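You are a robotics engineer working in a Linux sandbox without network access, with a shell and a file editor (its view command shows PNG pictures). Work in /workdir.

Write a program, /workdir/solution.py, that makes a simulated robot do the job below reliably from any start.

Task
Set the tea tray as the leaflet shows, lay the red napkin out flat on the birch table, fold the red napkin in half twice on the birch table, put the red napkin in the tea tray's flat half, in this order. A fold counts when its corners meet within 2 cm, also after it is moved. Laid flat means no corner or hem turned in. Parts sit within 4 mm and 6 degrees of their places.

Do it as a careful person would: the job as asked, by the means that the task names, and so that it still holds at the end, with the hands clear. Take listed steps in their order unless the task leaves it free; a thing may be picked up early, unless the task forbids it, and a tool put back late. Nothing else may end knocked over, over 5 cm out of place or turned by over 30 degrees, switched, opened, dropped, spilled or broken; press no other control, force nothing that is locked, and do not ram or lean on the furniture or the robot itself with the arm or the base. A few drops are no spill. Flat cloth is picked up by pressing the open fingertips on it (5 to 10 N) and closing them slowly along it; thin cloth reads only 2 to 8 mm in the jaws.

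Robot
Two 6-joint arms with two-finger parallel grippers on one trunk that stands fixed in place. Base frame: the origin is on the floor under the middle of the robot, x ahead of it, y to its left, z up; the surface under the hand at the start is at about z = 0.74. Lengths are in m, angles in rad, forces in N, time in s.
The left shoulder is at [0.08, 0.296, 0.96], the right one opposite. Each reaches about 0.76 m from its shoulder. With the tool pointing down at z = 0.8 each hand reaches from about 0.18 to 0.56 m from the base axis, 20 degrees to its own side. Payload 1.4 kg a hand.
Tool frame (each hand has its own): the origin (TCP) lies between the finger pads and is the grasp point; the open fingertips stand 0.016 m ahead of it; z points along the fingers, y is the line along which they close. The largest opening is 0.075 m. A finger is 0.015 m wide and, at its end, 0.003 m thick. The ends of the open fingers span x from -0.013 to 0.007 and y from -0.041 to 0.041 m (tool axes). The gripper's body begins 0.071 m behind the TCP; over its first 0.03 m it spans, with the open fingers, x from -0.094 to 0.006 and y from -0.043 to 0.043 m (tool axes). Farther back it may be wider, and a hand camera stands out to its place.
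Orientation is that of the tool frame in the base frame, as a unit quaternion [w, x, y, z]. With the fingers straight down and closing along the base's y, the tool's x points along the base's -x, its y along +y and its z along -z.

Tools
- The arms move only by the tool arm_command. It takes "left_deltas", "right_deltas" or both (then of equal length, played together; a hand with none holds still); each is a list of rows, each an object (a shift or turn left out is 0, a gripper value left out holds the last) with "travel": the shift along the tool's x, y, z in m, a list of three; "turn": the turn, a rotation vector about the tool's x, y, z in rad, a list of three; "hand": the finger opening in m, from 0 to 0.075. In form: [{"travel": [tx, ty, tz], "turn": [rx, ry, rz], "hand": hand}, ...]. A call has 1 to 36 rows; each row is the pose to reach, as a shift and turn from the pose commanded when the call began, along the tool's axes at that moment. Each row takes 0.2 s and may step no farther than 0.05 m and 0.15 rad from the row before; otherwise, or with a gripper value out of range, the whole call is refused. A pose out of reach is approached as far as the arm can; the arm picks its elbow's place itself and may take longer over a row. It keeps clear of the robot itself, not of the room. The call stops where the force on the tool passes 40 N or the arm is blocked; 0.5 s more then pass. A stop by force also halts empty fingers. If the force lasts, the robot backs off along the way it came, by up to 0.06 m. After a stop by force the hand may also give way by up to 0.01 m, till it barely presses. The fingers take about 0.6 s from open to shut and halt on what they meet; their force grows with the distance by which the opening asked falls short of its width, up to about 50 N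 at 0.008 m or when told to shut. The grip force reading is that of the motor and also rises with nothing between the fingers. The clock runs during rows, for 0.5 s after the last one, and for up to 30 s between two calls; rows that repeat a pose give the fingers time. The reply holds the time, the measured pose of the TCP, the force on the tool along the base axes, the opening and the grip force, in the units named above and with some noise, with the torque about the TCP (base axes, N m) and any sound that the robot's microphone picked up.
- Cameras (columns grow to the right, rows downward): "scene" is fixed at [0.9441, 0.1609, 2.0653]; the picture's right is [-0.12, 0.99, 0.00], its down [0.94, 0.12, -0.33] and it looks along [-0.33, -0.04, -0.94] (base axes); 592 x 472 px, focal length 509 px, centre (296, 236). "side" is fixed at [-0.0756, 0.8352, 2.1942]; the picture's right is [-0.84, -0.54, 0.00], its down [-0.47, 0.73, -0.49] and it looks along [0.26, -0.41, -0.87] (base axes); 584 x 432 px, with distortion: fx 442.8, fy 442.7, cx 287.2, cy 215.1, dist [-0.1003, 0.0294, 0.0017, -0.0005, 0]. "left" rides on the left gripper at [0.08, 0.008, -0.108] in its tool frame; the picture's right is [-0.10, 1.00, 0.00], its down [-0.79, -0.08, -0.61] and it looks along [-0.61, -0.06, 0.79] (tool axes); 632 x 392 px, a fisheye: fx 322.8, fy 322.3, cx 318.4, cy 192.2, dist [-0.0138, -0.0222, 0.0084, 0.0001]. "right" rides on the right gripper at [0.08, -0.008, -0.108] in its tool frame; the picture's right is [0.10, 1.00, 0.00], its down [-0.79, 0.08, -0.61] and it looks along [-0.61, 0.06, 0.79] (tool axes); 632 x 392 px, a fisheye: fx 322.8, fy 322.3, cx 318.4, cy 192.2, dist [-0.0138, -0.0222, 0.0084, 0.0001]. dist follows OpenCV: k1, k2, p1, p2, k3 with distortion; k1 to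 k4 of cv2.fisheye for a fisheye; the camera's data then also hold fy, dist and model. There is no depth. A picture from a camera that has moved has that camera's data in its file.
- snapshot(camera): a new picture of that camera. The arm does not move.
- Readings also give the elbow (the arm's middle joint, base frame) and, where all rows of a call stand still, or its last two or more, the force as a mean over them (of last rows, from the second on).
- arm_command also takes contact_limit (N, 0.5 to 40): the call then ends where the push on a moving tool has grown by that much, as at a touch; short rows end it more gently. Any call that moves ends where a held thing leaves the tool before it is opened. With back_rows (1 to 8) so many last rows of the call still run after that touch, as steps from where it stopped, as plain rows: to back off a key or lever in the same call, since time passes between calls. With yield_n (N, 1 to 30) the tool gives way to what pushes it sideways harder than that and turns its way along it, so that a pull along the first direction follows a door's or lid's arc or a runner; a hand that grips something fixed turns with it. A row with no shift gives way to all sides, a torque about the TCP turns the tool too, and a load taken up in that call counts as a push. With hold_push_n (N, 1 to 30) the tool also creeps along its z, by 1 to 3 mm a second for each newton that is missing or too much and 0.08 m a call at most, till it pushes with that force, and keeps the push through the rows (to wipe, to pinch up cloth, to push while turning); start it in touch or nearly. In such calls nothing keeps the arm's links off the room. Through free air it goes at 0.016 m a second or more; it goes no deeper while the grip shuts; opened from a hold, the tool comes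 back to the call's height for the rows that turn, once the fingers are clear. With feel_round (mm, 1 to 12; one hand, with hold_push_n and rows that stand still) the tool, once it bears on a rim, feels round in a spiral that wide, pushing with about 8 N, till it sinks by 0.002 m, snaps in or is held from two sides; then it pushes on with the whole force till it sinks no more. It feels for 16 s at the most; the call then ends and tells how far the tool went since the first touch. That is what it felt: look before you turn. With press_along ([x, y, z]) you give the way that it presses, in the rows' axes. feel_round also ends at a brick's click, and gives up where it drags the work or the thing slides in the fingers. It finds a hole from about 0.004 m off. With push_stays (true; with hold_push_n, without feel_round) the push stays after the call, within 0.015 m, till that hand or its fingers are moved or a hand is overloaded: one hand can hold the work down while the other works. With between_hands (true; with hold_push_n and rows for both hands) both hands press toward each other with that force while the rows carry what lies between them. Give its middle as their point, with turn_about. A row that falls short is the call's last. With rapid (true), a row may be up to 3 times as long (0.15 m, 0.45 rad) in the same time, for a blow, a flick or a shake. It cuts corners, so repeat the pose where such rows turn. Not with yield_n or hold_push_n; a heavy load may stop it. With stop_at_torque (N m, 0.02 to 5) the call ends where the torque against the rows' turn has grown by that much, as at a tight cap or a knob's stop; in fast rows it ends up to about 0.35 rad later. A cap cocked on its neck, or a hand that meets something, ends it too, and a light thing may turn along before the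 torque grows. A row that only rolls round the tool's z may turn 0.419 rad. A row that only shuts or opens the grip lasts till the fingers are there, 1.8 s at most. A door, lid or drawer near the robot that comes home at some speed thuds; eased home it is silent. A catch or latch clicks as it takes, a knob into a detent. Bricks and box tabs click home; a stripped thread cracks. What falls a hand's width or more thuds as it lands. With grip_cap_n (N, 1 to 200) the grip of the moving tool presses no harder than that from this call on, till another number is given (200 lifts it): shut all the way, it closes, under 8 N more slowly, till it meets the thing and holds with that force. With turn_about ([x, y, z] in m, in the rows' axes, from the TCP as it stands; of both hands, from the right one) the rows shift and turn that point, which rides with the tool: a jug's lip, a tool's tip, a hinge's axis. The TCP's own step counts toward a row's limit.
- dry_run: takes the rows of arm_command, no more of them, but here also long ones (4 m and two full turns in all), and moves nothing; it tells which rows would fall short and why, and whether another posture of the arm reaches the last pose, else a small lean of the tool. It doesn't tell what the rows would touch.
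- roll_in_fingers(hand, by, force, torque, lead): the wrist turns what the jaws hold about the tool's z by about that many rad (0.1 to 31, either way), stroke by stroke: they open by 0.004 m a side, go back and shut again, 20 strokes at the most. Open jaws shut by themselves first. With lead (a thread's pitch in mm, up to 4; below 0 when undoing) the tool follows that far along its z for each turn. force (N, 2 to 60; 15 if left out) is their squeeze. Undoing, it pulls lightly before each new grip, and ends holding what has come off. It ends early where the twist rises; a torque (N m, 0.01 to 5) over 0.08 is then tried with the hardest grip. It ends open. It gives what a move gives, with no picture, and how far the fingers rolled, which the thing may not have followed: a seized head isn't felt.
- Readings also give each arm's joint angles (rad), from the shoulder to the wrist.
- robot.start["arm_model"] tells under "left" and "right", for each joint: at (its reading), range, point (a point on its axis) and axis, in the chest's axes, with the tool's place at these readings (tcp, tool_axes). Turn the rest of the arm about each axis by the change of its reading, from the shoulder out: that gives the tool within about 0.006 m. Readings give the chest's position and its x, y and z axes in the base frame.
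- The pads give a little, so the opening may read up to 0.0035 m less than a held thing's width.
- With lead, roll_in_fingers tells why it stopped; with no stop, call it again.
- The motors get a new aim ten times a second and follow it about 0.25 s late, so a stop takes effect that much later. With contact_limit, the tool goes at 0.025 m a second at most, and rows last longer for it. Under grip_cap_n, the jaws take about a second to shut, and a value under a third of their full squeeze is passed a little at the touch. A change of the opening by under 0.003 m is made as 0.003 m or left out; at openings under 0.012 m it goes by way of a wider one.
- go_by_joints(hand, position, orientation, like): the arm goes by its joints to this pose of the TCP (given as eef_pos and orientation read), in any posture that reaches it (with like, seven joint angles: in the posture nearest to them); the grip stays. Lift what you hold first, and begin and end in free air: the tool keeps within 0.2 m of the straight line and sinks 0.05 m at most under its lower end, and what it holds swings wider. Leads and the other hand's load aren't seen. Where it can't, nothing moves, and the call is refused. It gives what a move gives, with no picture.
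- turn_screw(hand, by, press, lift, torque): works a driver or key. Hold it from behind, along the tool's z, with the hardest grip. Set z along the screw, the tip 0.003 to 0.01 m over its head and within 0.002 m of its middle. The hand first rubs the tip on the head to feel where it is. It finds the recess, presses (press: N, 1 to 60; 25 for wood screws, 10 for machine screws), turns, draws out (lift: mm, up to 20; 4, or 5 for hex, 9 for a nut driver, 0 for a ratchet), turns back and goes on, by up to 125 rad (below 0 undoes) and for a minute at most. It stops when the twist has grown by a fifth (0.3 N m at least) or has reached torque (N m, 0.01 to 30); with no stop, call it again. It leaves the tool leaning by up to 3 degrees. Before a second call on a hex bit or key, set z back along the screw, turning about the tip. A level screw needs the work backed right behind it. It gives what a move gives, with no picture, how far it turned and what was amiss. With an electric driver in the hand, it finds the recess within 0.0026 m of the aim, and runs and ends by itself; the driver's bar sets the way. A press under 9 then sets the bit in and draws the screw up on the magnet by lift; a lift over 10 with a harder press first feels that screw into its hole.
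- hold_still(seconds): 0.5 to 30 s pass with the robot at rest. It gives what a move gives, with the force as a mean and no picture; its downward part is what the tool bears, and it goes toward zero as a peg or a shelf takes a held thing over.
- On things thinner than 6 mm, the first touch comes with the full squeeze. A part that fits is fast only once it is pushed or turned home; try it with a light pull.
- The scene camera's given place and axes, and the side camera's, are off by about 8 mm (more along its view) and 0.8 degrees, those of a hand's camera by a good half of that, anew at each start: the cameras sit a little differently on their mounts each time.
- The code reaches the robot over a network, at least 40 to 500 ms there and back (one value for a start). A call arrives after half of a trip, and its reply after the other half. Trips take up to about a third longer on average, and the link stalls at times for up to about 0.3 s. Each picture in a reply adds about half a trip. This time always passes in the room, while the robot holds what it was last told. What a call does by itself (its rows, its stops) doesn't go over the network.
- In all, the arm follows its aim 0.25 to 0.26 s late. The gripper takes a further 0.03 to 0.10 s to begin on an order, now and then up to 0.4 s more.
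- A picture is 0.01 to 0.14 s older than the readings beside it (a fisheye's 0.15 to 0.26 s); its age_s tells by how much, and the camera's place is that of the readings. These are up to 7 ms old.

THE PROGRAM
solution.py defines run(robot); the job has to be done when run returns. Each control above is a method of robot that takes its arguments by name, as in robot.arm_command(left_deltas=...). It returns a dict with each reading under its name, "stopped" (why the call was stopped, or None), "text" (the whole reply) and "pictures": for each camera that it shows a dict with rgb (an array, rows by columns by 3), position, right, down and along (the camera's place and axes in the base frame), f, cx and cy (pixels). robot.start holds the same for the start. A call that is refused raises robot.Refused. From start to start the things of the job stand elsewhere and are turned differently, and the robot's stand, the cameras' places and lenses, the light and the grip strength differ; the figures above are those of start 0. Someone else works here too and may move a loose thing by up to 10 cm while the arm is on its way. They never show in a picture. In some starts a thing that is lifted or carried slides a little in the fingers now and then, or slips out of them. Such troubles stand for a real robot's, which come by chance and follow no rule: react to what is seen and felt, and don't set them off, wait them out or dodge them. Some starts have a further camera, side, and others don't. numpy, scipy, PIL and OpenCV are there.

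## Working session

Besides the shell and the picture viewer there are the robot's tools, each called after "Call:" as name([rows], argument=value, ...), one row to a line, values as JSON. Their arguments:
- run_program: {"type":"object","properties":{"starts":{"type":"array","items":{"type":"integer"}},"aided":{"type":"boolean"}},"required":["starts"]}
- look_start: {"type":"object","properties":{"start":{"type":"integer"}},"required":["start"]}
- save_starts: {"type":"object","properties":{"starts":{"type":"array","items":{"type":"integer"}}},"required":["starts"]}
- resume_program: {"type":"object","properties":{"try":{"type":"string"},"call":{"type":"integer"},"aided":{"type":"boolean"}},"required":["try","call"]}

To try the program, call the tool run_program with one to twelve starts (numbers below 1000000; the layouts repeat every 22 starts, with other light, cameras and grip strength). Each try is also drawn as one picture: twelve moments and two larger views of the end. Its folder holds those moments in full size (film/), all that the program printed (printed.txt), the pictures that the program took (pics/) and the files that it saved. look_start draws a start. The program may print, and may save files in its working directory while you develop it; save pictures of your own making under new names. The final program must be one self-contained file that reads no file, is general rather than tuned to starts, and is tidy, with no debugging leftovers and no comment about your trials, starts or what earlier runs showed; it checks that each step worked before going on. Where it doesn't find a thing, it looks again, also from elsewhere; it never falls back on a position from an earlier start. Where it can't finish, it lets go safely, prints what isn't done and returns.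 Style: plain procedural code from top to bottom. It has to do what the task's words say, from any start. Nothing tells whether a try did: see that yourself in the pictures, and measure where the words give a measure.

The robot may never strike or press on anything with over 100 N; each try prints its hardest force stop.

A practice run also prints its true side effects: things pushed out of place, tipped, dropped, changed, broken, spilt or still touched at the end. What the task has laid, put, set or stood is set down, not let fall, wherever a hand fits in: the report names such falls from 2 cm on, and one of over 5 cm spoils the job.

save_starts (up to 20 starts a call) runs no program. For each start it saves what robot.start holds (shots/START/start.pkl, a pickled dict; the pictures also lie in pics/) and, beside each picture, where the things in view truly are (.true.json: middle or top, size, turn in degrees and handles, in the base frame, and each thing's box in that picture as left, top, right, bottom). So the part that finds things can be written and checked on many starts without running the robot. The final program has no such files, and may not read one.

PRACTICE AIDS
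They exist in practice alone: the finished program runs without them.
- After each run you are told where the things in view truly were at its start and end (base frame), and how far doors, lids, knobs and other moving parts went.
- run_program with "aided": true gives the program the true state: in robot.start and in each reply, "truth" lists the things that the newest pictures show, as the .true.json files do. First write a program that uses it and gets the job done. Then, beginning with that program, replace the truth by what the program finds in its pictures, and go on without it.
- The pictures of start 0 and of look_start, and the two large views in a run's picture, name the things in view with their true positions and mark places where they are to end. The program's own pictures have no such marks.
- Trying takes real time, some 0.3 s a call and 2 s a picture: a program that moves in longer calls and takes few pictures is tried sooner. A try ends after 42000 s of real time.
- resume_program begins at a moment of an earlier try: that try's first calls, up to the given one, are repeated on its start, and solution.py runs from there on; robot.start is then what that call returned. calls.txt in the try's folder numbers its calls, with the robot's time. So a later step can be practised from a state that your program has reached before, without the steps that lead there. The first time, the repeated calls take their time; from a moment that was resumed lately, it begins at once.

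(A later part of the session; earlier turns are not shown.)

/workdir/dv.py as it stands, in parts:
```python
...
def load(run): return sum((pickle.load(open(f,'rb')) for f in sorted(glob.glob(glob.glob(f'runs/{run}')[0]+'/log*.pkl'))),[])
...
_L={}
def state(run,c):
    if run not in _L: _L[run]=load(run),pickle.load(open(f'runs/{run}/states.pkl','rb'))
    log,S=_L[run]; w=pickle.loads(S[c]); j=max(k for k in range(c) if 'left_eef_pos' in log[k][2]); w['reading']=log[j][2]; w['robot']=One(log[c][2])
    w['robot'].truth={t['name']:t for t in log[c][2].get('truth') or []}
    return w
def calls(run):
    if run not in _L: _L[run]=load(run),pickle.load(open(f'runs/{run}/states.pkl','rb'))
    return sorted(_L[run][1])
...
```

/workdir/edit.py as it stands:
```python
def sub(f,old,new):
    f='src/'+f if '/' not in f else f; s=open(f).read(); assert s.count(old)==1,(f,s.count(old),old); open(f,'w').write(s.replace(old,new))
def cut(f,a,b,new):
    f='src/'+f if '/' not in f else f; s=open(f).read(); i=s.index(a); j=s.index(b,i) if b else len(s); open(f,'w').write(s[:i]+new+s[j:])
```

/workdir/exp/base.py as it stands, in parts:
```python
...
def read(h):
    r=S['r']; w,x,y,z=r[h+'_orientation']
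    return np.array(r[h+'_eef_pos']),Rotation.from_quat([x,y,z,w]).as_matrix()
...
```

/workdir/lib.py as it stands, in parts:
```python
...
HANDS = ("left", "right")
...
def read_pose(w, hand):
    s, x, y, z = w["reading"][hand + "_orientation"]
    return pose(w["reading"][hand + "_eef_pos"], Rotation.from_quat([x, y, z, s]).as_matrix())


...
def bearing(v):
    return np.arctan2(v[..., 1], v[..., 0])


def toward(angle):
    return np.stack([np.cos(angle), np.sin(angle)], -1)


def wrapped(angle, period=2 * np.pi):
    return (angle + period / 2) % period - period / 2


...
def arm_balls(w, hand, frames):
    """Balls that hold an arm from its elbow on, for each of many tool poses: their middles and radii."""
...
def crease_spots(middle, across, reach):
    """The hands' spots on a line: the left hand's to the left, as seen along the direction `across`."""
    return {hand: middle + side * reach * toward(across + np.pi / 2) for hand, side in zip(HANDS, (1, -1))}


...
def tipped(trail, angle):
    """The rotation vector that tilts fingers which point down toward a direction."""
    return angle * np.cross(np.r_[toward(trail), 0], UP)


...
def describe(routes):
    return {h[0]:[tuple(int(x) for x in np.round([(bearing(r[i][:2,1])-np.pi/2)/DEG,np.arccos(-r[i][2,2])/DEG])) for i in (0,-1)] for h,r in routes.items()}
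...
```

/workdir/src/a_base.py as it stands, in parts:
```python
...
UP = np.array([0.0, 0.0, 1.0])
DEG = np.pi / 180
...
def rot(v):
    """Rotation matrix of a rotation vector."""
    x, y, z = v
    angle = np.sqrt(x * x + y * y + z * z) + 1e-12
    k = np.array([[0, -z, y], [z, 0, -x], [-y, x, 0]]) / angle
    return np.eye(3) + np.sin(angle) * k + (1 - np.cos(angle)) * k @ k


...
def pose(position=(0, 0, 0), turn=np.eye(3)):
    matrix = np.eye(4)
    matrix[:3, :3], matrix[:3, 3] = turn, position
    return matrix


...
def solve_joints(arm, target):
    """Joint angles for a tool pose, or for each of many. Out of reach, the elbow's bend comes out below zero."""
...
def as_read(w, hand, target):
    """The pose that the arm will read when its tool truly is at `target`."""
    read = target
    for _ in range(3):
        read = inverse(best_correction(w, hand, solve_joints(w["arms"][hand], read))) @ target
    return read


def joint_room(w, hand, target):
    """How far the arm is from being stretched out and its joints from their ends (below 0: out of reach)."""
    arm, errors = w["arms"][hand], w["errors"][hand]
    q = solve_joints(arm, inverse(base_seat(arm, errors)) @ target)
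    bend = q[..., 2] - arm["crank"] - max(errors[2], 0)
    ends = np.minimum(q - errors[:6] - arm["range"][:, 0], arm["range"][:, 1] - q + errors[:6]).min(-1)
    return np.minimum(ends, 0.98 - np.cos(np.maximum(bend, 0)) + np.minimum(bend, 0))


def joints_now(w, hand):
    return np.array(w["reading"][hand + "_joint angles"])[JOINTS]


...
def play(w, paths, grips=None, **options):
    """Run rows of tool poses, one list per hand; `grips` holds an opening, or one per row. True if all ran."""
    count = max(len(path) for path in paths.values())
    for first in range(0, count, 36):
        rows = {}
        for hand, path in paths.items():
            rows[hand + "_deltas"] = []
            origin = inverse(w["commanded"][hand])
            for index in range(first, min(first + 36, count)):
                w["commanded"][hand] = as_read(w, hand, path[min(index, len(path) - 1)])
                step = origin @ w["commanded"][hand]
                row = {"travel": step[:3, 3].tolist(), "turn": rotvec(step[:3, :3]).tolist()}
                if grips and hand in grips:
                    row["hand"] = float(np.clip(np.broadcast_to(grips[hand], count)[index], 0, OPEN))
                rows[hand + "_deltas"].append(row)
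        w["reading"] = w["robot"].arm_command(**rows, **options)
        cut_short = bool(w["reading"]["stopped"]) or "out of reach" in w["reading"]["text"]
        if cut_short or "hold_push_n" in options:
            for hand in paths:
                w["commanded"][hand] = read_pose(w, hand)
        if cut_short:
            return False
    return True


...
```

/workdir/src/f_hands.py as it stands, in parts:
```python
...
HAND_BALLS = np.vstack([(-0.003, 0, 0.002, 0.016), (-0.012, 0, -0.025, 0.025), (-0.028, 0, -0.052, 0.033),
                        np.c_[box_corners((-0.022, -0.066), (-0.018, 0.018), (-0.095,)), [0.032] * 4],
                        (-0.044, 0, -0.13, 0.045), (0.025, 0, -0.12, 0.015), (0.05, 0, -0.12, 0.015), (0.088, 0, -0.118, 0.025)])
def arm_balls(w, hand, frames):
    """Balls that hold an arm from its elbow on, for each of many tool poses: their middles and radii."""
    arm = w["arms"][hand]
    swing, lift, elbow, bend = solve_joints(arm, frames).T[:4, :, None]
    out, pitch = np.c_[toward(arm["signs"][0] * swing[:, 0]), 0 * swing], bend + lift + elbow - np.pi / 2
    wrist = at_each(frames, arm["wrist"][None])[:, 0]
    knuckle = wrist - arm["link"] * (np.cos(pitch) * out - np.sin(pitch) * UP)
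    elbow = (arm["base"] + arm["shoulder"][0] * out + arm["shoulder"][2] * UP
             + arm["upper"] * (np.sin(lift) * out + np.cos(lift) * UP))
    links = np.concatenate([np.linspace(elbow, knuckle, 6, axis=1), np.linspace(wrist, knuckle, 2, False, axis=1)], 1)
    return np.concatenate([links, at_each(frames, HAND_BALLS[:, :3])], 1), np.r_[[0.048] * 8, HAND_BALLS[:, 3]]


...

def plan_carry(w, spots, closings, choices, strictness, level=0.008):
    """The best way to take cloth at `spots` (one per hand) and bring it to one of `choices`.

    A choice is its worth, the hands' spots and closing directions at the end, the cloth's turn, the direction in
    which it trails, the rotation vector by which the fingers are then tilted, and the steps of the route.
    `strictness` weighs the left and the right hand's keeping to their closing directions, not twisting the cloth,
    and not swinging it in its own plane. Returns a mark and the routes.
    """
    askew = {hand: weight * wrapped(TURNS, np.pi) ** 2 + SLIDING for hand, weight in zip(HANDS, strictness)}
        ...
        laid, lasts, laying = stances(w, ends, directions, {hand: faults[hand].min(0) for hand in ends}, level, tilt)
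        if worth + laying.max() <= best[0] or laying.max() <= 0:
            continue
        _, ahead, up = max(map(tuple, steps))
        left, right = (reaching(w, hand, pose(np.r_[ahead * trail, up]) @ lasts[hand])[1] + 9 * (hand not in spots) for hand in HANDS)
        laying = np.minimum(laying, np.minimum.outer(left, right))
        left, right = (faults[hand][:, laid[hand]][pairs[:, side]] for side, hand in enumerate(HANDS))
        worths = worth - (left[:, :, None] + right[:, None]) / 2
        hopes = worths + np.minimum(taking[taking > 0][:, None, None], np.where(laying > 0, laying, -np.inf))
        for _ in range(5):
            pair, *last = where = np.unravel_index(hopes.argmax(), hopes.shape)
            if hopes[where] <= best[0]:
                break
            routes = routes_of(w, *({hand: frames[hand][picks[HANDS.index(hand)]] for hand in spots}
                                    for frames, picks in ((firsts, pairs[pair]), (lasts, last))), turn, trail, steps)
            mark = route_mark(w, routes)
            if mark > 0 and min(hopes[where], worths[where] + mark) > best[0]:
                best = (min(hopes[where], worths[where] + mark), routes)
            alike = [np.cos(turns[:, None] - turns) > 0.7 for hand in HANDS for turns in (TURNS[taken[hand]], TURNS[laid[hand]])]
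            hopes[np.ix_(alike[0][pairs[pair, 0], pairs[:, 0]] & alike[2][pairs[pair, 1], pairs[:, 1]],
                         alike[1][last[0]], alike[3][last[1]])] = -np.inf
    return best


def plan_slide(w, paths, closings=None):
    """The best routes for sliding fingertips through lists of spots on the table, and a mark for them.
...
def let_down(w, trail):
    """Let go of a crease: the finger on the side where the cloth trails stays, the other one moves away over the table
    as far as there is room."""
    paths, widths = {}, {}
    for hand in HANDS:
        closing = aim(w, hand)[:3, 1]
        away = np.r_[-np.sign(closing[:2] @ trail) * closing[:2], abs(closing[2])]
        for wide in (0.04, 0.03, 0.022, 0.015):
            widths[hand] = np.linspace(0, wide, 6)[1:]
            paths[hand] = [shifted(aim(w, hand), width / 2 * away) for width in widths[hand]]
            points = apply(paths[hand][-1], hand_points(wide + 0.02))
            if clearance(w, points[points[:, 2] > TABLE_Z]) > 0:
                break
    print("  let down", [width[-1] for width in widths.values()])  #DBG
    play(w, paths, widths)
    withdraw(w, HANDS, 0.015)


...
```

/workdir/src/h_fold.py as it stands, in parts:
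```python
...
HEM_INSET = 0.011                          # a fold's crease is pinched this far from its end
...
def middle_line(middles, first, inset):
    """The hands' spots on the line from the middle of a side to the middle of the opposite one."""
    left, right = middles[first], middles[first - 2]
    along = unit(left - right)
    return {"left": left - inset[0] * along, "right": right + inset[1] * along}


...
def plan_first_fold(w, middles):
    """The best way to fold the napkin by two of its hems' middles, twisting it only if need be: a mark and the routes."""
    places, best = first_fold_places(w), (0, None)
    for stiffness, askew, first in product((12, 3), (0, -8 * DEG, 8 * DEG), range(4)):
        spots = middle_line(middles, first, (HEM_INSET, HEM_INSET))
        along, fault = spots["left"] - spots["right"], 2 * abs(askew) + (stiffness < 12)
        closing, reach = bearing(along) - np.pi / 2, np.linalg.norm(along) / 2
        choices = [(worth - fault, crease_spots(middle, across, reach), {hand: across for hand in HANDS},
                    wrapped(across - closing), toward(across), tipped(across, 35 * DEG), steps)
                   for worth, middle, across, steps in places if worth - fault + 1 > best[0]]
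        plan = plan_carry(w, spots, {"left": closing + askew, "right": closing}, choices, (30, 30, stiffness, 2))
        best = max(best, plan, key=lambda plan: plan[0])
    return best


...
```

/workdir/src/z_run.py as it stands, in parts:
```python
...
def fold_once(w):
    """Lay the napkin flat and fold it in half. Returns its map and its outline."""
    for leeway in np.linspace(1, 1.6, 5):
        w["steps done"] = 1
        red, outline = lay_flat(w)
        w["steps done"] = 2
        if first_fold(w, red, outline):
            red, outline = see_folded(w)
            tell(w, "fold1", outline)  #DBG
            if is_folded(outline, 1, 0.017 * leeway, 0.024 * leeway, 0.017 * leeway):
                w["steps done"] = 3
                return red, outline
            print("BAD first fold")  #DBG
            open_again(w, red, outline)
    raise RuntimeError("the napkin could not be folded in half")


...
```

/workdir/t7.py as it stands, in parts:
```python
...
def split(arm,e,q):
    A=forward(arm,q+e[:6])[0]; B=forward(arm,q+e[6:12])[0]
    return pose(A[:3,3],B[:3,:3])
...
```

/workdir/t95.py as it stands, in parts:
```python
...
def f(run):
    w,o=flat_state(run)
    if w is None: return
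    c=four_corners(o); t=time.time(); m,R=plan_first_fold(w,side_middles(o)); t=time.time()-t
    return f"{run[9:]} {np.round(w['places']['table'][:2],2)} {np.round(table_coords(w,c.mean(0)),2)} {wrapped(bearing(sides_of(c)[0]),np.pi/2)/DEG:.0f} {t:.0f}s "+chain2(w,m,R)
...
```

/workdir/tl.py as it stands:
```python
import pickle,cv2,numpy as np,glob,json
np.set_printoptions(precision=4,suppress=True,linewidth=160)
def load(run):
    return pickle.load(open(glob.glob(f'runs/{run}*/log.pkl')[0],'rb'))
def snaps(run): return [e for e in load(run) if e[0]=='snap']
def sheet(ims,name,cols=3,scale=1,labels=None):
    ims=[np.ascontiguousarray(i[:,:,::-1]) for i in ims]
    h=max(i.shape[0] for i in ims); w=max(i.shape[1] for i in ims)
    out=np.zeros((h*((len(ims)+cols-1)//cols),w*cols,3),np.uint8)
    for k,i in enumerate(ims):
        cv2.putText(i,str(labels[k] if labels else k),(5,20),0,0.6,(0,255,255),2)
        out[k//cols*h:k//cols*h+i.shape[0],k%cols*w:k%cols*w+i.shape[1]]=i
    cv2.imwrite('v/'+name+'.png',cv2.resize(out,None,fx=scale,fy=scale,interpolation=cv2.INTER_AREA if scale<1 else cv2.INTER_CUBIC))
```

```bash
cd /workdir && grep -n "!!" runs/141_start407/dbg.txt | grep -v "contact)\|out of reach" | cut -c1-200; grep -n "^==" runs/141_start407/dbg.txt | tr '\n' ' '; awk '/^FLAT \[.spread/{p=1} p{print; n++} n>22{exit}' runs/141_start407/dbg.txt | cut -c1-220; grep -n "^def high_route" -A32 src/*.py | cut -d- -f3-; grep -n "^def park" -A22 src/c_room.py | cut -d- -f2-
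```

```text
130:  !! 209 295.0 ['stopped in row 4 (left hand): the held thing left the tool; the commanded pose is now the measured one']
391:  !! 620 877.8 ['stopped in row 4 (left hand): the held thing left the tool; the commanded pose is now the measured one']
744:  !! 1198 1873.4 ['stopped in row 1 (left hand): the held thing left the tool; the commanded pose is now the measured one']
769:  !! 1253 1966.9 ['stopped in row 29 (left hand): the force on the tool passed its limit at 43 N (the readings are from after the stop); the commanded pose is now the measured one']
13:== mint tea tin 59.6 111:== mint tea tin 256.4 131:== mint tea tin 302.8 170:== mint tea tin 426.7 223:== sugar pot 527.7 276:== sugar pot lid 633.1 328:== tea cup 748.7 374:== tea infuser 838.5 392:== tea infuser 884.5 480:== tea infuser 1129.1 567:== tea infuser 1325.0 616:== cup lid 1427.0 FLAT ['spread'] 0.605 [243. 162. 261. 350.] [10. 16.  5. 32.] 17 far flat False
  slide 0.53 {'l': [(-165, 20), (-165, 20)], 'r': [(75, 0), (75, 0)]} {'l': [[0.14, -0.19], [0.04, -0.17], [0.13, -0.17]], 'r': [[0.09, -0.4], [0.03, -0.41], [0.12, -0.41]]}
  !! 1047 1565.3 ['left hand out of reach, approached as far as the arm can: row 32 (row 32: the arm would meet the other arm; short by 0.02 m and 0.052 rad)', 'the left forearm leant on something, up to 8 N']
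  !! 1048 1566.4 ['left hand out of reach, approached as far as the arm can: row 2 (row 2: joint 4 at its end (1 is at the shoulder); short by 0.01 m and 0.0 rad)', 'the left forearm leant on something, up to 10 N']
  !! 1049 1567.4 ['right hand out of reach, approached as far as the arm can: row 2 (row 2: the arm would meet the other arm; short by 0.008 m and 0.0 rad)', 'the left forearm leant on something, up to 6 N']
  !! 1051 1570.4 ['left hand out of reach, approached as far as the arm can: row 2 (row 2: the arm would meet the other arm; short by 0.012 m and 0.035 rad)', 'the left forearm leant on something, up to 4 N']
  !! 1055 1576.6 ['left hand out of reach, approached as far as the arm can: row 2 (row 2: the arm would meet the other arm; short by 0.006 m and 0.017 rad)']
  !! 1056 1578.3 ['left hand out of reach, approached as far as the arm can: row 5 (row 5: joint 4, 6 at its end (1 is at the shoulder); short by 0.009 m and 0.017 rad)']
  !! 1059 1583.6 ['right hand out of reach, approached as far as the arm can: row 3 (row 3: the arm would meet the other arm; short by 0.022 m and 0.0 rad)']
SHOT 1063 flat t 1596 open 0.62 top 48 sides [147, 252, 317, 205] diag [321, 302] z [31, 1, 1, 1] w [749, 749]
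CHECKPOINT flat2 call 1063 t 1596.5
FLAT ['comb'] 0.605 [243. 162. 264. 352.] [10. 16.  4. 34.] 18 far flat False
  slide 0.58 {'r': [(0, 20), (0, 20)]} {'r': [[0.17, -0.3], [0.17, -0.3], [0.27, -0.27]]}
  look 1067 [  0.91 127.     0.5   16.  ] [ 1.9  0.6 -0.5 -1.5  2.2 -5.1  0.  -0.2 -0.9  0.   0. ]
  cloth shift right [14. 10.] 0.99
  !! 1072 1614.9 ['right hand out of reach, approached as far as the arm can: row 21 (row 21: the arm is stretched; short by 0.001 m and 0.0 rad)']
SHOT 1078 flat t 1624 open 0.62 top 44 sides [141, 250, 316, 207] diag [330, 288] z [30, 1, 1, 1] w [749, 749]
CHECKPOINT flat3 call 1078 t 1624.0
FLAT ['draw'] 0.612 [231. 183. 259. 343.] [12. 20.  8. 26.] 16 far flat False
  hem 0.8 [[0.17, -0.1], [0.1, -0.41]] -inf None
  hem 0.09 [[0.35, -0.21], [0.17, -0.1]] -0.11 {'r': [(5, 40), (-256, 20)], 'l': [(-21, 30), (59, 10)]}
  hem 0.06 [[0.1, -0.41], [0.36, -0.33]] -inf None
  look 1083 [ 1.   15.    0.53 32.  ] [  2.1   2.7  -0.5 -12.6   7.3  -1.7   0.1  -0.1   0.5   0.    0. ]
src/d_parts.py:556:def high_route(w, hand, target, level=TRAVEL_Z):
    """Poses that lead up over all that stands on the table, across by the joints, and down to a pose."""
    corners = [shifted(end, UP * max(0, level - end[2, 3])) for end in (aim(w, hand), target)]
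    for index, corner in enumerate(corners):
        drawn_back = [corner @ pose((0, 0, -back)) for back in np.arange(0, 0.1, 0.01)]
        corners[index] = max(drawn_back, key=lambda end: min(0.05, joint_room(w, hand, end)))
    across = [[shifted(step, share * UP * max(0, level - 0.02 - step[2, 3])) for share in (1, 0.7, 0.4, 0)]
              for step in by_joints(w, hand, corners, np.linspace(0, 1, 7))]
    return [max(steps, key=lambda step: min(0.02, joint_room(w, hand, step))) for steps in across] + [target]


def travel(w, hand, target, **options):
    """Go to a pose by the high route, and come to rest. True if the hand has got there."""
    done = any(move(w, hand, *high_route(w, hand, target), **options) for _ in range(3))
    come_to_rest(w)
    return done


def holds(w, hand):
    return abs(opening(w, hand) + 0.001 - 2 * PARTS[w["held"][hand][0]]["grip"][0]) < 0.005


def let_go(w, hand):
    """Open the fingers and draw the hand up from the part that it held."""
    name, _ = w["held"].pop(hand)
    set_grip(w, hand, wide_for(name))
    move(w, hand, shifted(aim(w, hand), UP * rise_for(name)), speed=0.08)
    come_to_rest(w)


def pick(w, hand, name):
    """Take a loose part and lift it a little. True if it is in the hand."""
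    def above(gap):
201:def park(w, hands=HANDS):
    """Take hands up and out to their own sides."""
    rests = {hand: pose((0.22, side * 0.46, 1.0), tool(side * 45 * DEG, 0)) for hand, side in zip(HANDS, (1, -1))}
    return go_high(w, {hand: rests[hand] for hand in hands}, OPEN, 0.92)


def calibration_poses(w):
    board, tray, table = (w["places"][name] for name in ("board", "tray", "table"))
    near, right = table[0] - TABLE[0], table[1] - TABLE[1]
    looks = {"left": [(board[0] - 0.065, board[1] + 0.17, 0.96, 15, -10), (board[0] - 0.065, board[1], 0.97, 0, -10),
                      (board[0] - 0.065, board[1] - 0.19, 0.96, -15, -10), (near + 0.15, board[1] - 0.25, 0.92, -60, 15),
                      (tray[0] - 0.08, tray[1] - 0.06, 0.9, 30, 10), (tray[0] - 0.02, tray[1] + 0.12, 0.88, 15, 30),
                      (tray[0] - 0.08, tray[1] + 0.22, 0.92, -35, 10)],
             "right": [(near + 0.1, board[1] - 0.35, 0.95, 60, 0), (near + 0.2, board[1] - 0.36, 0.89, 70, 25),
                       (near + 0.1, board[1] - 0.42, 0.92, 15, -10), (near + 0.04, right + 0.16, 0.95, -40, -15),
                       (near + 0.2, right + 0.25, 0.9, 80, 15), (near + 0.03, right + 0.25, 0.98, 30, -10)]}
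    return {hand: [reachable_look(w, hand, look[:3], look[3] * DEG, look[4] * DEG) for look in looks[hand]]
            for hand in HANDS}


def calibrate(w):
    """Find the furniture, and learn from it how the cameras and the arms differ from their readings."""
    park(w)
```

```bash
cd /workdir && cat > t137.py <<'EOF'
# every 'meet the other arm'/'leant' event before any BAD: model's gap there
from dv import *
import sys,dv,re
for d in sum([sorted(glob.glob(f'runs/{r}*')) for r in sys.argv[1].split(',')],[]):
    run=d[5:]; txt=open(d+'/dbg.txt').read().split('\nBAD')[0]; E=[(int(l.split()[1]),l) for l in txt.split('\n') if l.startswith('  !!') and ('other arm' in l or 'leant' in l or 'posture' in l)]
    for c,l in E:
        cs=calls(run); w=state(run,min(cs,key=lambda x:abs(x-c))); w['reading']=dv._L[run][0][c][2]
        F={h:[read_pose(w,h)] for h in HANDS}; (a,r),(b,_)=(arm_balls(w,h,np.array(F[h])) for h in HANDS); G=cdist(a[0],b[0])-r-r[:,None]; i,j=np.unravel_index(G.argmin(),G.shape)
        print(run[9:],c,'gap',round(G.min()*1000),(int(i),int(j)),[np.round(F[h][0][:3,3],2).tolist() for h in HANDS],[v[0] for v in describe(F).values()],''.join(k[0] for k in ('meet','leant','posture','blocked') if k in l))
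    dv._L.clear()
EOF
python3 t137.py 123,141; grep -n "TRAVEL_Z =" src/*.py;  grep -n "^def by_joints" -A8 src/d_parts.py
```

```text
341 416 gap 42 (6, 7) [[0.49, -0.05, 0.89], [0.41, -0.27, 0.82]] [(-158, 21), (75, 2)] m
341 417 gap 45 (6, 7) [[0.49, -0.05, 0.89], [0.41, -0.27, 0.82]] [(-158, 21), (75, 2)] l
341 418 gap 45 (14, 14) [[0.49, -0.05, 0.89], [0.43, -0.27, 0.82]] [(-158, 21), (75, 3)] m
341 419 gap 45 (14, 14) [[0.49, -0.05, 0.89], [0.43, -0.27, 0.82]] [(-158, 21), (75, 3)] m
341 424 gap 47 (6, 5) [[0.48, -0.05, 0.9], [0.41, -0.27, 0.82]] [(-162, 22), (77, 1)] m
341 428 gap 54 (7, 14) [[0.47, -0.07, 0.82], [0.44, -0.29, 0.89]] [(-164, 21), (77, 2)] m
341 429 gap 299 (5, 18) [[0.47, -0.07, 0.82], [0.22, -0.46, 1.0]] [(-164, 21), (-44, 3)] l
346 357 gap 327 (18, 12) [[0.49, -0.07, 0.91], [0.21, -0.46, 1.0]] [(61, 14), (-43, 2)] p
346 359 gap 20 (18, 7) [[0.49, -0.07, 0.9], [0.39, -0.22, 0.82]] [(61, 12), (2, 1)] p
346 488 gap 39 (18, 7) [[0.56, 0.05, 0.76], [0.3, -0.1, 0.76]] [(32, 38), (33, 40)] l
346 493 gap 36 (18, 7) [[0.55, 0.08, 0.79], [0.29, -0.08, 0.79]] [(32, 38), (33, 41)] b
347 587 gap 33 (13, 13) [[0.37, 0.02, 0.82], [0.32, -0.21, 0.81]] [(-97, 2), (86, 2)] m
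350 404 gap 23 (14, 13) [[0.4, -0.04, 0.8], [0.36, -0.25, 0.8]] [(-111, 5), (86, 1)] m
364 355 gap 478 (1, 0) [[0.56, 0.06, 0.83], [0.22, -0.46, 1.0]] [(13, 20), (-45, 0)] p
364 356 gap 476 (1, 0) [[0.56, 0.06, 0.83], [0.22, -0.46, 1.0]] [(13, 20), (-45, 0)] p
364 358 gap 476 (1, 0) [[0.56, 0.05, 0.83], [0.22, -0.46, 1.0]] [(14, 19), (-45, 0)] p
364 359 gap 477 (1, 0) [[0.55, 0.04, 0.84], [0.22, -0.46, 1.0]] [(14, 18), (-45, 0)] p
364 363 gap 473 (1, 0) [[0.55, 0.04, 0.83], [0.22, -0.46, 1.0]] [(14, 17), (-45, 0)] p
364 364 gap 475 (1, 0) [[0.55, 0.04, 0.83], [0.22, -0.46, 1.0]] [(14, 17), (-45, 0)] p
364 368 gap 474 (1, 0) [[0.55, 0.04, 0.83], [0.22, -0.46, 1.0]] [(14, 17), (-45, 0)] p
364 369 gap 470 (1, 0) [[0.55, 0.03, 0.83], [0.22, -0.46, 1.0]] [(14, 17), (-45, 0)] p
364 371 gap 470 (1, 0) [[0.55, 0.03, 0.84], [0.22, -0.46, 1.0]] [(13, 18), (-45, 0)] p
403 692 gap 71 (6, 14) [[0.46, -0.11, 0.82], [0.45, -0.32, 0.9]] [(-166, 19), (70, 2)] m
403 693 gap 53 (6, 14) [[0.49, -0.12, 0.82], [0.45, -0.32, 0.9]] [(-166, 21), (70, 2)] p
406 610 gap 49 (14, 13) [[0.37, 0.08, 0.79], [0.36, -0.18, 0.8]] [(-99, 4), (-266, 2)] m
407 1047 gap 41 (6, 7) [[0.49, -0.05, 0.89], [0.41, -0.27, 0.82]] [(-159, 21), (74, 2)] ml
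407 1048 gap 45 (6, 7) [[0.49, -0.04, 0.89], [0.42, -0.27, 0.82]] [(-159, 21), (74, 2)] l
407 1049 gap 45 (6, 7) [[0.49, -0.04, 0.89], [0.43, -0.27, 0.82]] [(-159, 21), (74, 2)] ml
407 1051 gap 41 (6, 7) [[0.49, -0.05, 0.89], [0.42, -0.27, 0.82]] [(-159, 21), (75, 1)] ml
407 1055 gap 46 (6, 5) [[0.49, -0.05, 0.91], [0.42, -0.27, 0.82]] [(-162, 22), (77, 1)] m
407 1059 gap 55 (7, 14) [[0.47, -0.06, 0.82], [0.44, -0.29, 0.89]] [(-165, 20), (77, 2)] m
src/d_parts.py:408:TRAVEL_Z = 0.89
521:def by_joints(w, hand, ends, shares):
522-    """Poses on the way between two others, when all joints turn evenly."""
523-    arm = w["arms"][hand]
524-    first, last = (np.clip(solve_joints(arm, as_read(w, hand, end)), *(arm["range"] + (0.08, -0.08)).T) for end in ends)
525-    return [best_correction(w, hand, q) @ forward(arm, q)[0] for q in first + np.outer(shares, last - first)]
526-
527-
528-def low_route(w, hand, target):
529-    """Poses that carry the held part to the tool pose `target`: round or over the others, and no higher than needed."""
```

```bash
cd /workdir && cat > e1.py <<'EOF'
from edit import *
cut('h_fold.py','    for stiffness, askew, first in product','    return best\n\n\ndef make_handy','''    for stiffness, first in product((12, 3), range(4)):
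        spots = middle_line(middles, first, (HEM_INSET, HEM_INSET))
        along, fault = spots["left"] - spots["right"], int(stiffness < 12)
        closing, reach = bearing(along) - np.pi / 2, np.linalg.norm(along) / 2
        choices = [(worth - fault, crease_spots(middle, across, reach), {hand: across for hand in HANDS},
                    wrapped(across - closing), toward(across), tipped(across, 35 * DEG), steps)
                   for worth, middle, across, steps in places if worth - fault + 1 > best[0]]
        plan = plan_carry(w, spots, {hand: closing for hand in HANDS}, choices, (30, 30, stiffness, 2))
        best = max(best, plan, key=lambda plan: plan[0])
''')
sub('f_hands.py','np.r_[[0.048] * 8, HAND_BALLS[:, 3]]','np.r_[[0.048] * 5, [0.058] * 3, HAND_BALLS[:, 3]]')
sub('f_hands.py','''def plan_carry(w,''','''def with_risk(mark):
    """A mark, lowered further where it leaves little room for corrections."""
    return mark - 2 * np.maximum(0.35 - mark, 0)


def plan_carry(w,''')
sub('f_hands.py','hopes = worths + np.minimum(taking[taking > 0][:, None, None], np.where(laying > 0, laying, -np.inf))','hopes = worths + with_risk(np.minimum(taking[taking > 0][:, None, None], np.where(laying > 0, laying, -np.inf)))')
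sub('f_hands.py','''            if mark > 0 and min(hopes[where], worths[where] + mark) > best[0]:
                best = (min(hopes[where], worths[where] + mark), routes)
''','''            found = min(hopes[where], worths[where] + with_risk(mark))
            if mark > 0 and found > best[0]:
                best = (found, routes)
''')
sub('f_hands.py','''    play(w, paths, widths)
''','''    for row in range(5):
        play(w, {hand: [paths[hand][row]] for hand in HANDS}, {hand: widths[hand][row] for hand in HANDS})
''')
sub('a_base.py','''def joint_room(w,''','''def rolled_back(arm, read):
    """A pose, rolled round the fingers if it would take the wrist a little past the end of its range."""
    roll = solve_joints(arm, read)[5]
    excess = roll - np.clip(roll, *(arm["range"][5] + (0.015, -0.015)))
    return read @ pose(turn=rot(-1.15 * arm["signs"][2] * excess * (abs(excess) < 0.15) * UP))


def joint_room(w,''')
sub('a_base.py','w["commanded"][hand] = as_read(w, hand, path[min(index, len(path) - 1)])','w["commanded"][hand] = rolled_back(w["arms"][hand], as_read(w, hand, path[min(index, len(path) - 1)]))')
sub('z_run.py','0.017 * leeway, 0.024 * leeway, 0.017 * leeway','0.025 * leeway, 0.028 * leeway, 0.022 * leeway')
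EOF
python3 e1.py && ./build.py --lib >/dev/null && python3 - <<'EOF'
from dv import *
import dv
for run,c in (('141_start403',843),('141_start406',738),('123_start347',714)):
    cs=calls(run); w=state(run,min(cs,key=lambda x:abs(x-c))); w['reading']=dv._L[run][0][c][2]; arm=w['arms']['left']; f=read_pose(w,'left')
    print(arm['range'][5],joints_now(w,'left')[5],solve_joints(arm,f)[5],[ (round(solve_joints(arm,g)[5],3),round(solve_joints(arm,rolled_back(arm,g))[5],3)) for g in [f@pose(turn=rot(a*UP)) for a in (-.1,.1)]]); dv._L.clear()
EOF
python3 t95.py 123,141
```

```text
[-2.0595  2.0595] -2.054 -2.053789006897445 [(np.float64(-1.951), np.float64(-1.951)), (np.float64(-2.157), np.float64(-2.023))]
[-2.0595  2.0595] 2.004 2.0020149261909026 [(np.float64(2.107), np.float64(2.031)), (np.float64(1.898), np.float64(1.898))]
[-2.0595  2.0595] -2.059 -2.0579582688244047 [(np.float64(-1.955), np.float64(-1.955)), (np.float64(-2.162), np.float64(-2.021))]
341 [0.74 0.11] [ 0.2  -0.28] -2 3s 2.49 {l:[(86,30),(28,39)],r:[(86,10),(30,36)]} tw[-1,0] ac-60 M[0.13,-0.16] | 0.47 {l:[(-60,40),(-90,41)],r:[(-240,40),(90,24)]}
345 [0.64 0.12] [ 0.19 -0.28] 6 6s 1.65 {l:[(-83,0),(-150,40)],r:[(-263,10),(48,34)]} tw[0,17] ac-60 M[0.24,-0.22] | 0.13 {l:[(-60,35),(-90,36)],r:[(-240,40),(90,24)]}
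346 [0.68 0.17] [ 0.2  -0.27] 2 5s 2.47 {l:[(-89,0),(-150,36)],r:[(-269,10),(48,34)]} tw[0,18] ac-60 M[0.2,-0.25] | 0.48 {l:[(-60,40),(-90,41)],r:[(-240,40),(90,24)]}
347 [0.63 0.17] [ 0.2  -0.28] 9 4s 1.84 {l:[(-80,10),(-132,35)],r:[(-260,20),(65,30)]} tw[18,35] ac-60 M[0.24,-0.24] | 0.20 {l:[(-60,40),(-90,41)],r:[(-240,40),(90,24)]}
348 [0.64 0.12] [ 0.19 -0.27] -7 3s 1.71 {l:[(83,20),(-3,39)],r:[(83,20),(-20,31)]} tw[-16,-33] ac-76 M[0.18,-0.19] | 0.38 {l:[(-76,40),(-90,41)],r:[(-256,40),(90,24)]}
350 [0.67 0.12] [ 0.2  -0.26] 2 4s 2.25 {l:[(-88,10),(-150,40)],r:[(-268,10),(30,36)]} tw[0,0] ac-60 M[0.23,-0.22] | 0.39 {l:[(-60,44),(-90,45)],r:[(-240,35),(90,20)]}
351 [0.68 0.17] [ 0.19 -0.27] -0 6s 2.57 {l:[(90,10),(30,40)],r:[(90,10),(30,36)]} tw[0,0] ac-60 M[0.2,-0.22] | 0.48 {l:[(-60,40),(-90,41)],r:[(-240,40),(90,24)]}
354 [0.64 0.18] [ 0.2  -0.27] 4 5s 1.88 {l:[(-86,10),(-150,40)],r:[(-266,10),(48,34)]} tw[0,18] ac-60 M[0.24,-0.28] | 0.05 {l:[(-60,40),(-90,41)],r:[(-240,35),(90,20)]}
359 [0.78 0.07] [ 0.19 -0.3 ] 10 4s none
360 [0.68 0.07] [ 0.19 -0.28] 1 3s 1.77 {l:[(-89,30),(-135,40)],r:[(-269,20),(27,38)]} tw[0,-17] ac-45 M[0.15,-0.25] | 0.38 {l:[(-45,44),(-90,45)],r:[(-45,35),(-90,20)]}
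396 [0.63 0.17] [ 0.17 -0.27] -2 4s 1.79 {l:[(-93,20),(-150,40)],r:[(87,20),(65,30)]} tw[0,35] ac-61 M[0.24,-0.25] | 0.38 {l:[(-61,40),(-90,41)],r:[(-241,40),(90,24)]}
398 [0.64 0.18] [ 0.18 -0.27] 2 3s 1.98 {l:[(-88,20),(-150,40)],r:[(-268,10),(48,34)]} tw[0,17] ac-60 M[0.24,-0.25] | -0.09 {l:[(-60,44),(-90,45)],r:[(-240,30),(90,16)]}
399 [0.63 0.11] [ 0.19 -0.29] 4 4s 1.41 {l:[(-86,0),(-150,40)],r:[(-266,10),(65,31)]} tw[0,35] ac-60 M[0.24,-0.22] | 0.38 {l:[(-60,40),(-90,41)],r:[(-240,40),(90,24)]}
400 [0.74 0.12] [ 0.18 -0.27] -4 2s 3.08 {l:[(85,20),(28,39)],r:[(85,10),(30,36)]} tw[-2,0] ac-60 M[0.13,-0.16] | 0.48 {l:[(-60,40),(-90,41)],r:[(-240,40),(90,24)]}
401 [0.73 0.12] [ 0.19 -0.28] -1 3s 2.75 {l:[(89,20),(30,35)],r:[(89,10),(30,36)]} tw[0,0] ac-60 M[0.14,-0.22] | 0.48 {l:[(-60,40),(-90,41)],r:[(-240,40),(90,24)]}
402 [0.73 0.17] [ 0.19 -0.27] -4 2s 3.33 {l:[(87,10),(30,35)],r:[(87,10),(30,36)]} tw[0,0] ac-60 M[0.16,-0.22] | 0.48 {l:[(-60,40),(-90,41)],r:[(-240,40),(90,24)]}
403 [0.78 0.08] [ 0.18 -0.28] -1 2s none
404 [0.68 0.06] [ 0.17 -0.28] -3 5s 2.05 {l:[(-93,20),(-150,35)],r:[(87,0),(30,35)]} tw[0,0] ac-60 M[0.2,-0.19] | 0.39 {l:[(-60,40),(-90,41)],r:[(-240,40),(90,24)]}
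405 [0.64 0.17] [ 0.2  -0.27] 2 5s 2.43 {l:[(-88,10),(-150,40)],r:[(-268,10),(48,34)]} tw[0,18] ac-60 M[0.24,-0.25] | -0.09 {l:[(-60,44),(-90,45)],r:[(-240,30),(90,16)]}
406 [0.64 0.22] [ 0.2  -0.27] 8 7s 2.28 {l:[(-262,20),(28,39)],r:[(-262,20),(12,35)]} tw[-1,-17] ac-60 M[0.22,-0.31] | 0.38 {l:[(-60,40),(-90,41)],r:[(-240,40),(90,24)]}
407 [0.74 0.11] [ 0.16 -0.28] -0 4s 1.94 {l:[(-91,30),(-135,40)],r:[(89,20),(27,38)]} tw[0,-17] ac-45 M[0.09,-0.25] | 0.39 {l:[(-45,44),(-90,45)],r:[(-45,35),(-90,20)]}
```

```bash
cd /workdir && cat > t138.py <<'EOF'
# collect joint readings with close arms + event flags
from dv import *
import sys,dv,os
D=[]
for d in sum([sorted(glob.glob(f'runs/{r}*')) for r in sys.argv[1].split(',')],[]):
    run=d[5:]; cs=calls(run)
    if not cs: continue
    w=state(run,cs[-1]); log=dv._L[run][0]
    for c,(n,k,r) in enumerate(log):
        if n!='arm_command': continue
        w['reading']=r; F={h:read_pose(w,h)[None] for h in HANDS}; (a,rad),(b,_)=(arm_balls(w,h,F[h]) for h in HANDS)
        t=r['text']; ev=''.join(k[0] for k in ('meet the other','leant','blocked') if k in t)
        if (cdist(a[0],b[0])-rad-rad[:,None]).min()<.07: D.append((run,c,a[0],b[0],ev,F['left'][0],F['right'][0]))
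    dv._L.clear()
pickle.dump(D,open('close.pkl','wb'))
EOF
python3 t138.py 123,141; python3 - <<'EOF'
from dv import *
D=pickle.load(open('close.pkl','rb')); r=np.r_[[.048]*8,HAND_BALLS[:,3]]; R={}
for run,c,a,b,ev,*_ in D:
    G=cdist(a,b)-r-r[:,None]; ij=tuple(map(int,np.unravel_index(G.argmin(),G.shape))); R.setdefault(ij,[[],[]])[bool(ev)].append((round(G.min()*1000),ev,run[9:]))
for ij,(ok,bad) in sorted(R.items()):
    if bad or min(ok)[0]<45: print(ij,'ok',[x[0] for x in sorted(set(ok))][:6],'bad',[f'{x[0]}{x[1]}' for x in sorted(set(bad))][-6:])
EOF
```

```text
(2, 5) ok [25, 30, 34, 37, 37, 38] bad []
(3, 5) ok [41, 43, 45, 54, 74, 79] bad []
(4, 5) ok [38, 39, 41, 45, 46, 46] bad []
(5, 0) ok [11, 12, 14, 19, 23, 29] bad ['51l', '51m', '57m', '58m', '60l', '63l']
(5, 1) ok [11, 15, 20, 22, 23, 31] bad ['-8ml', '-6m', '-6ml', '2m', '3m', '48l']
(5, 2) ok [13] bad ['-10m', '-4m']
(6, 0) ok [61] bad ['60m', '61m', '62m', '64m', '67m', '68m']
(6, 2) ok [11, 22, 23, 26, 28, 29] bad []
(6, 5) ok [71, 72, 75, 76, 80, 82] bad ['46m', '47m']
(6, 7) ok [42, 45] bad ['41ml', '42m', '45l', '45l', '45ml']
(6, 12) ok [] bad ['45m']
(6, 14) ok [24, 25, 26, 27, 28, 30] bad ['71m']
(6, 18) ok [35, 48] bad []
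(7, 0) ok [58, 68, 70] bad ['57m', '58m']
(7, 1) ok [32, 35, 48, 50, 52, 54] bad ['32m', '33l', '34l', '34ml', '36m']
(7, 14) ok [35, 48, 59, 71] bad ['23m', '54m', '55m']
(10, 12) ok [18, 21, 23, 26, 27, 27] bad []
(10, 14) ok [31, 39, 41, 45, 47, 52] bad []
(13, 6) ok [38, 39, 40, 41, 42, 43] bad []
(13, 12) ok [12, 17, 18, 19, 20, 21] bad []
(13, 13) ok [30, 31, 32, 33, 33, 33] bad ['33m']
(13, 14) ok [27, 28, 31, 32, 34, 35] bad ['1lb', '2l', '4b', '7ml']
(13, 18) ok [13, 16, 19, 29, 30, 31] bad []
(14, 6) ok [47, 58, 59, 61] bad ['46m', '48m']
(14, 7) ok [58, 78, 80] bad ['45m', '46m']
(14, 12) ok [15, 18, 19, 20, 21, 22] bad []
(14, 13) ok [31, 32, 32, 33, 34, 35] bad ['23m', '49m']
(14, 14) ok [24, 38, 39, 40, 41, 42] bad ['9m', '30m', '45m']
(14, 18) ok [30, 31, 32, 32, 34, 35] bad []
(18, 6) ok [16, 22, 23, 24, 25, 26] bad []
(18, 7) ok [20, 31, 46, 49, 51, 54] bad ['36b', '39l']
(18, 12) ok [27, 28, 30, 41, 41, 67] bad []
(18, 14) ok [31, 34, 37, 38, 41, 42] bad []
(18, 17) ok [36] bad []
(18, 18) ok [9, 13, 17, 28, 32, 33] bad ['6m', '6ml', '9m', '36l', '40ml', '43m']
```

```bash
cd /workdir && cp -r src src_bak22 && wc -l src/*.py && grep -n "0.058" src/*.py
```

```text
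   289 src/a_base.py
   272 src/b_vision.py
   250 src/c_room.py
   755 src/d_parts.py
   155 src/e_cloth.py
   411 src/f_hands.py
   260 src/g_lay.py
   298 src/h_fold.py
   129 src/z_run.py
  2819 total
src/f_hands.py:36:    return np.concatenate([links, at_each(frames, HAND_BALLS[:, :3])], 1), np.r_[[0.048] * 5, [0.058] * 3, HAND_BALLS[:, 3]]
```

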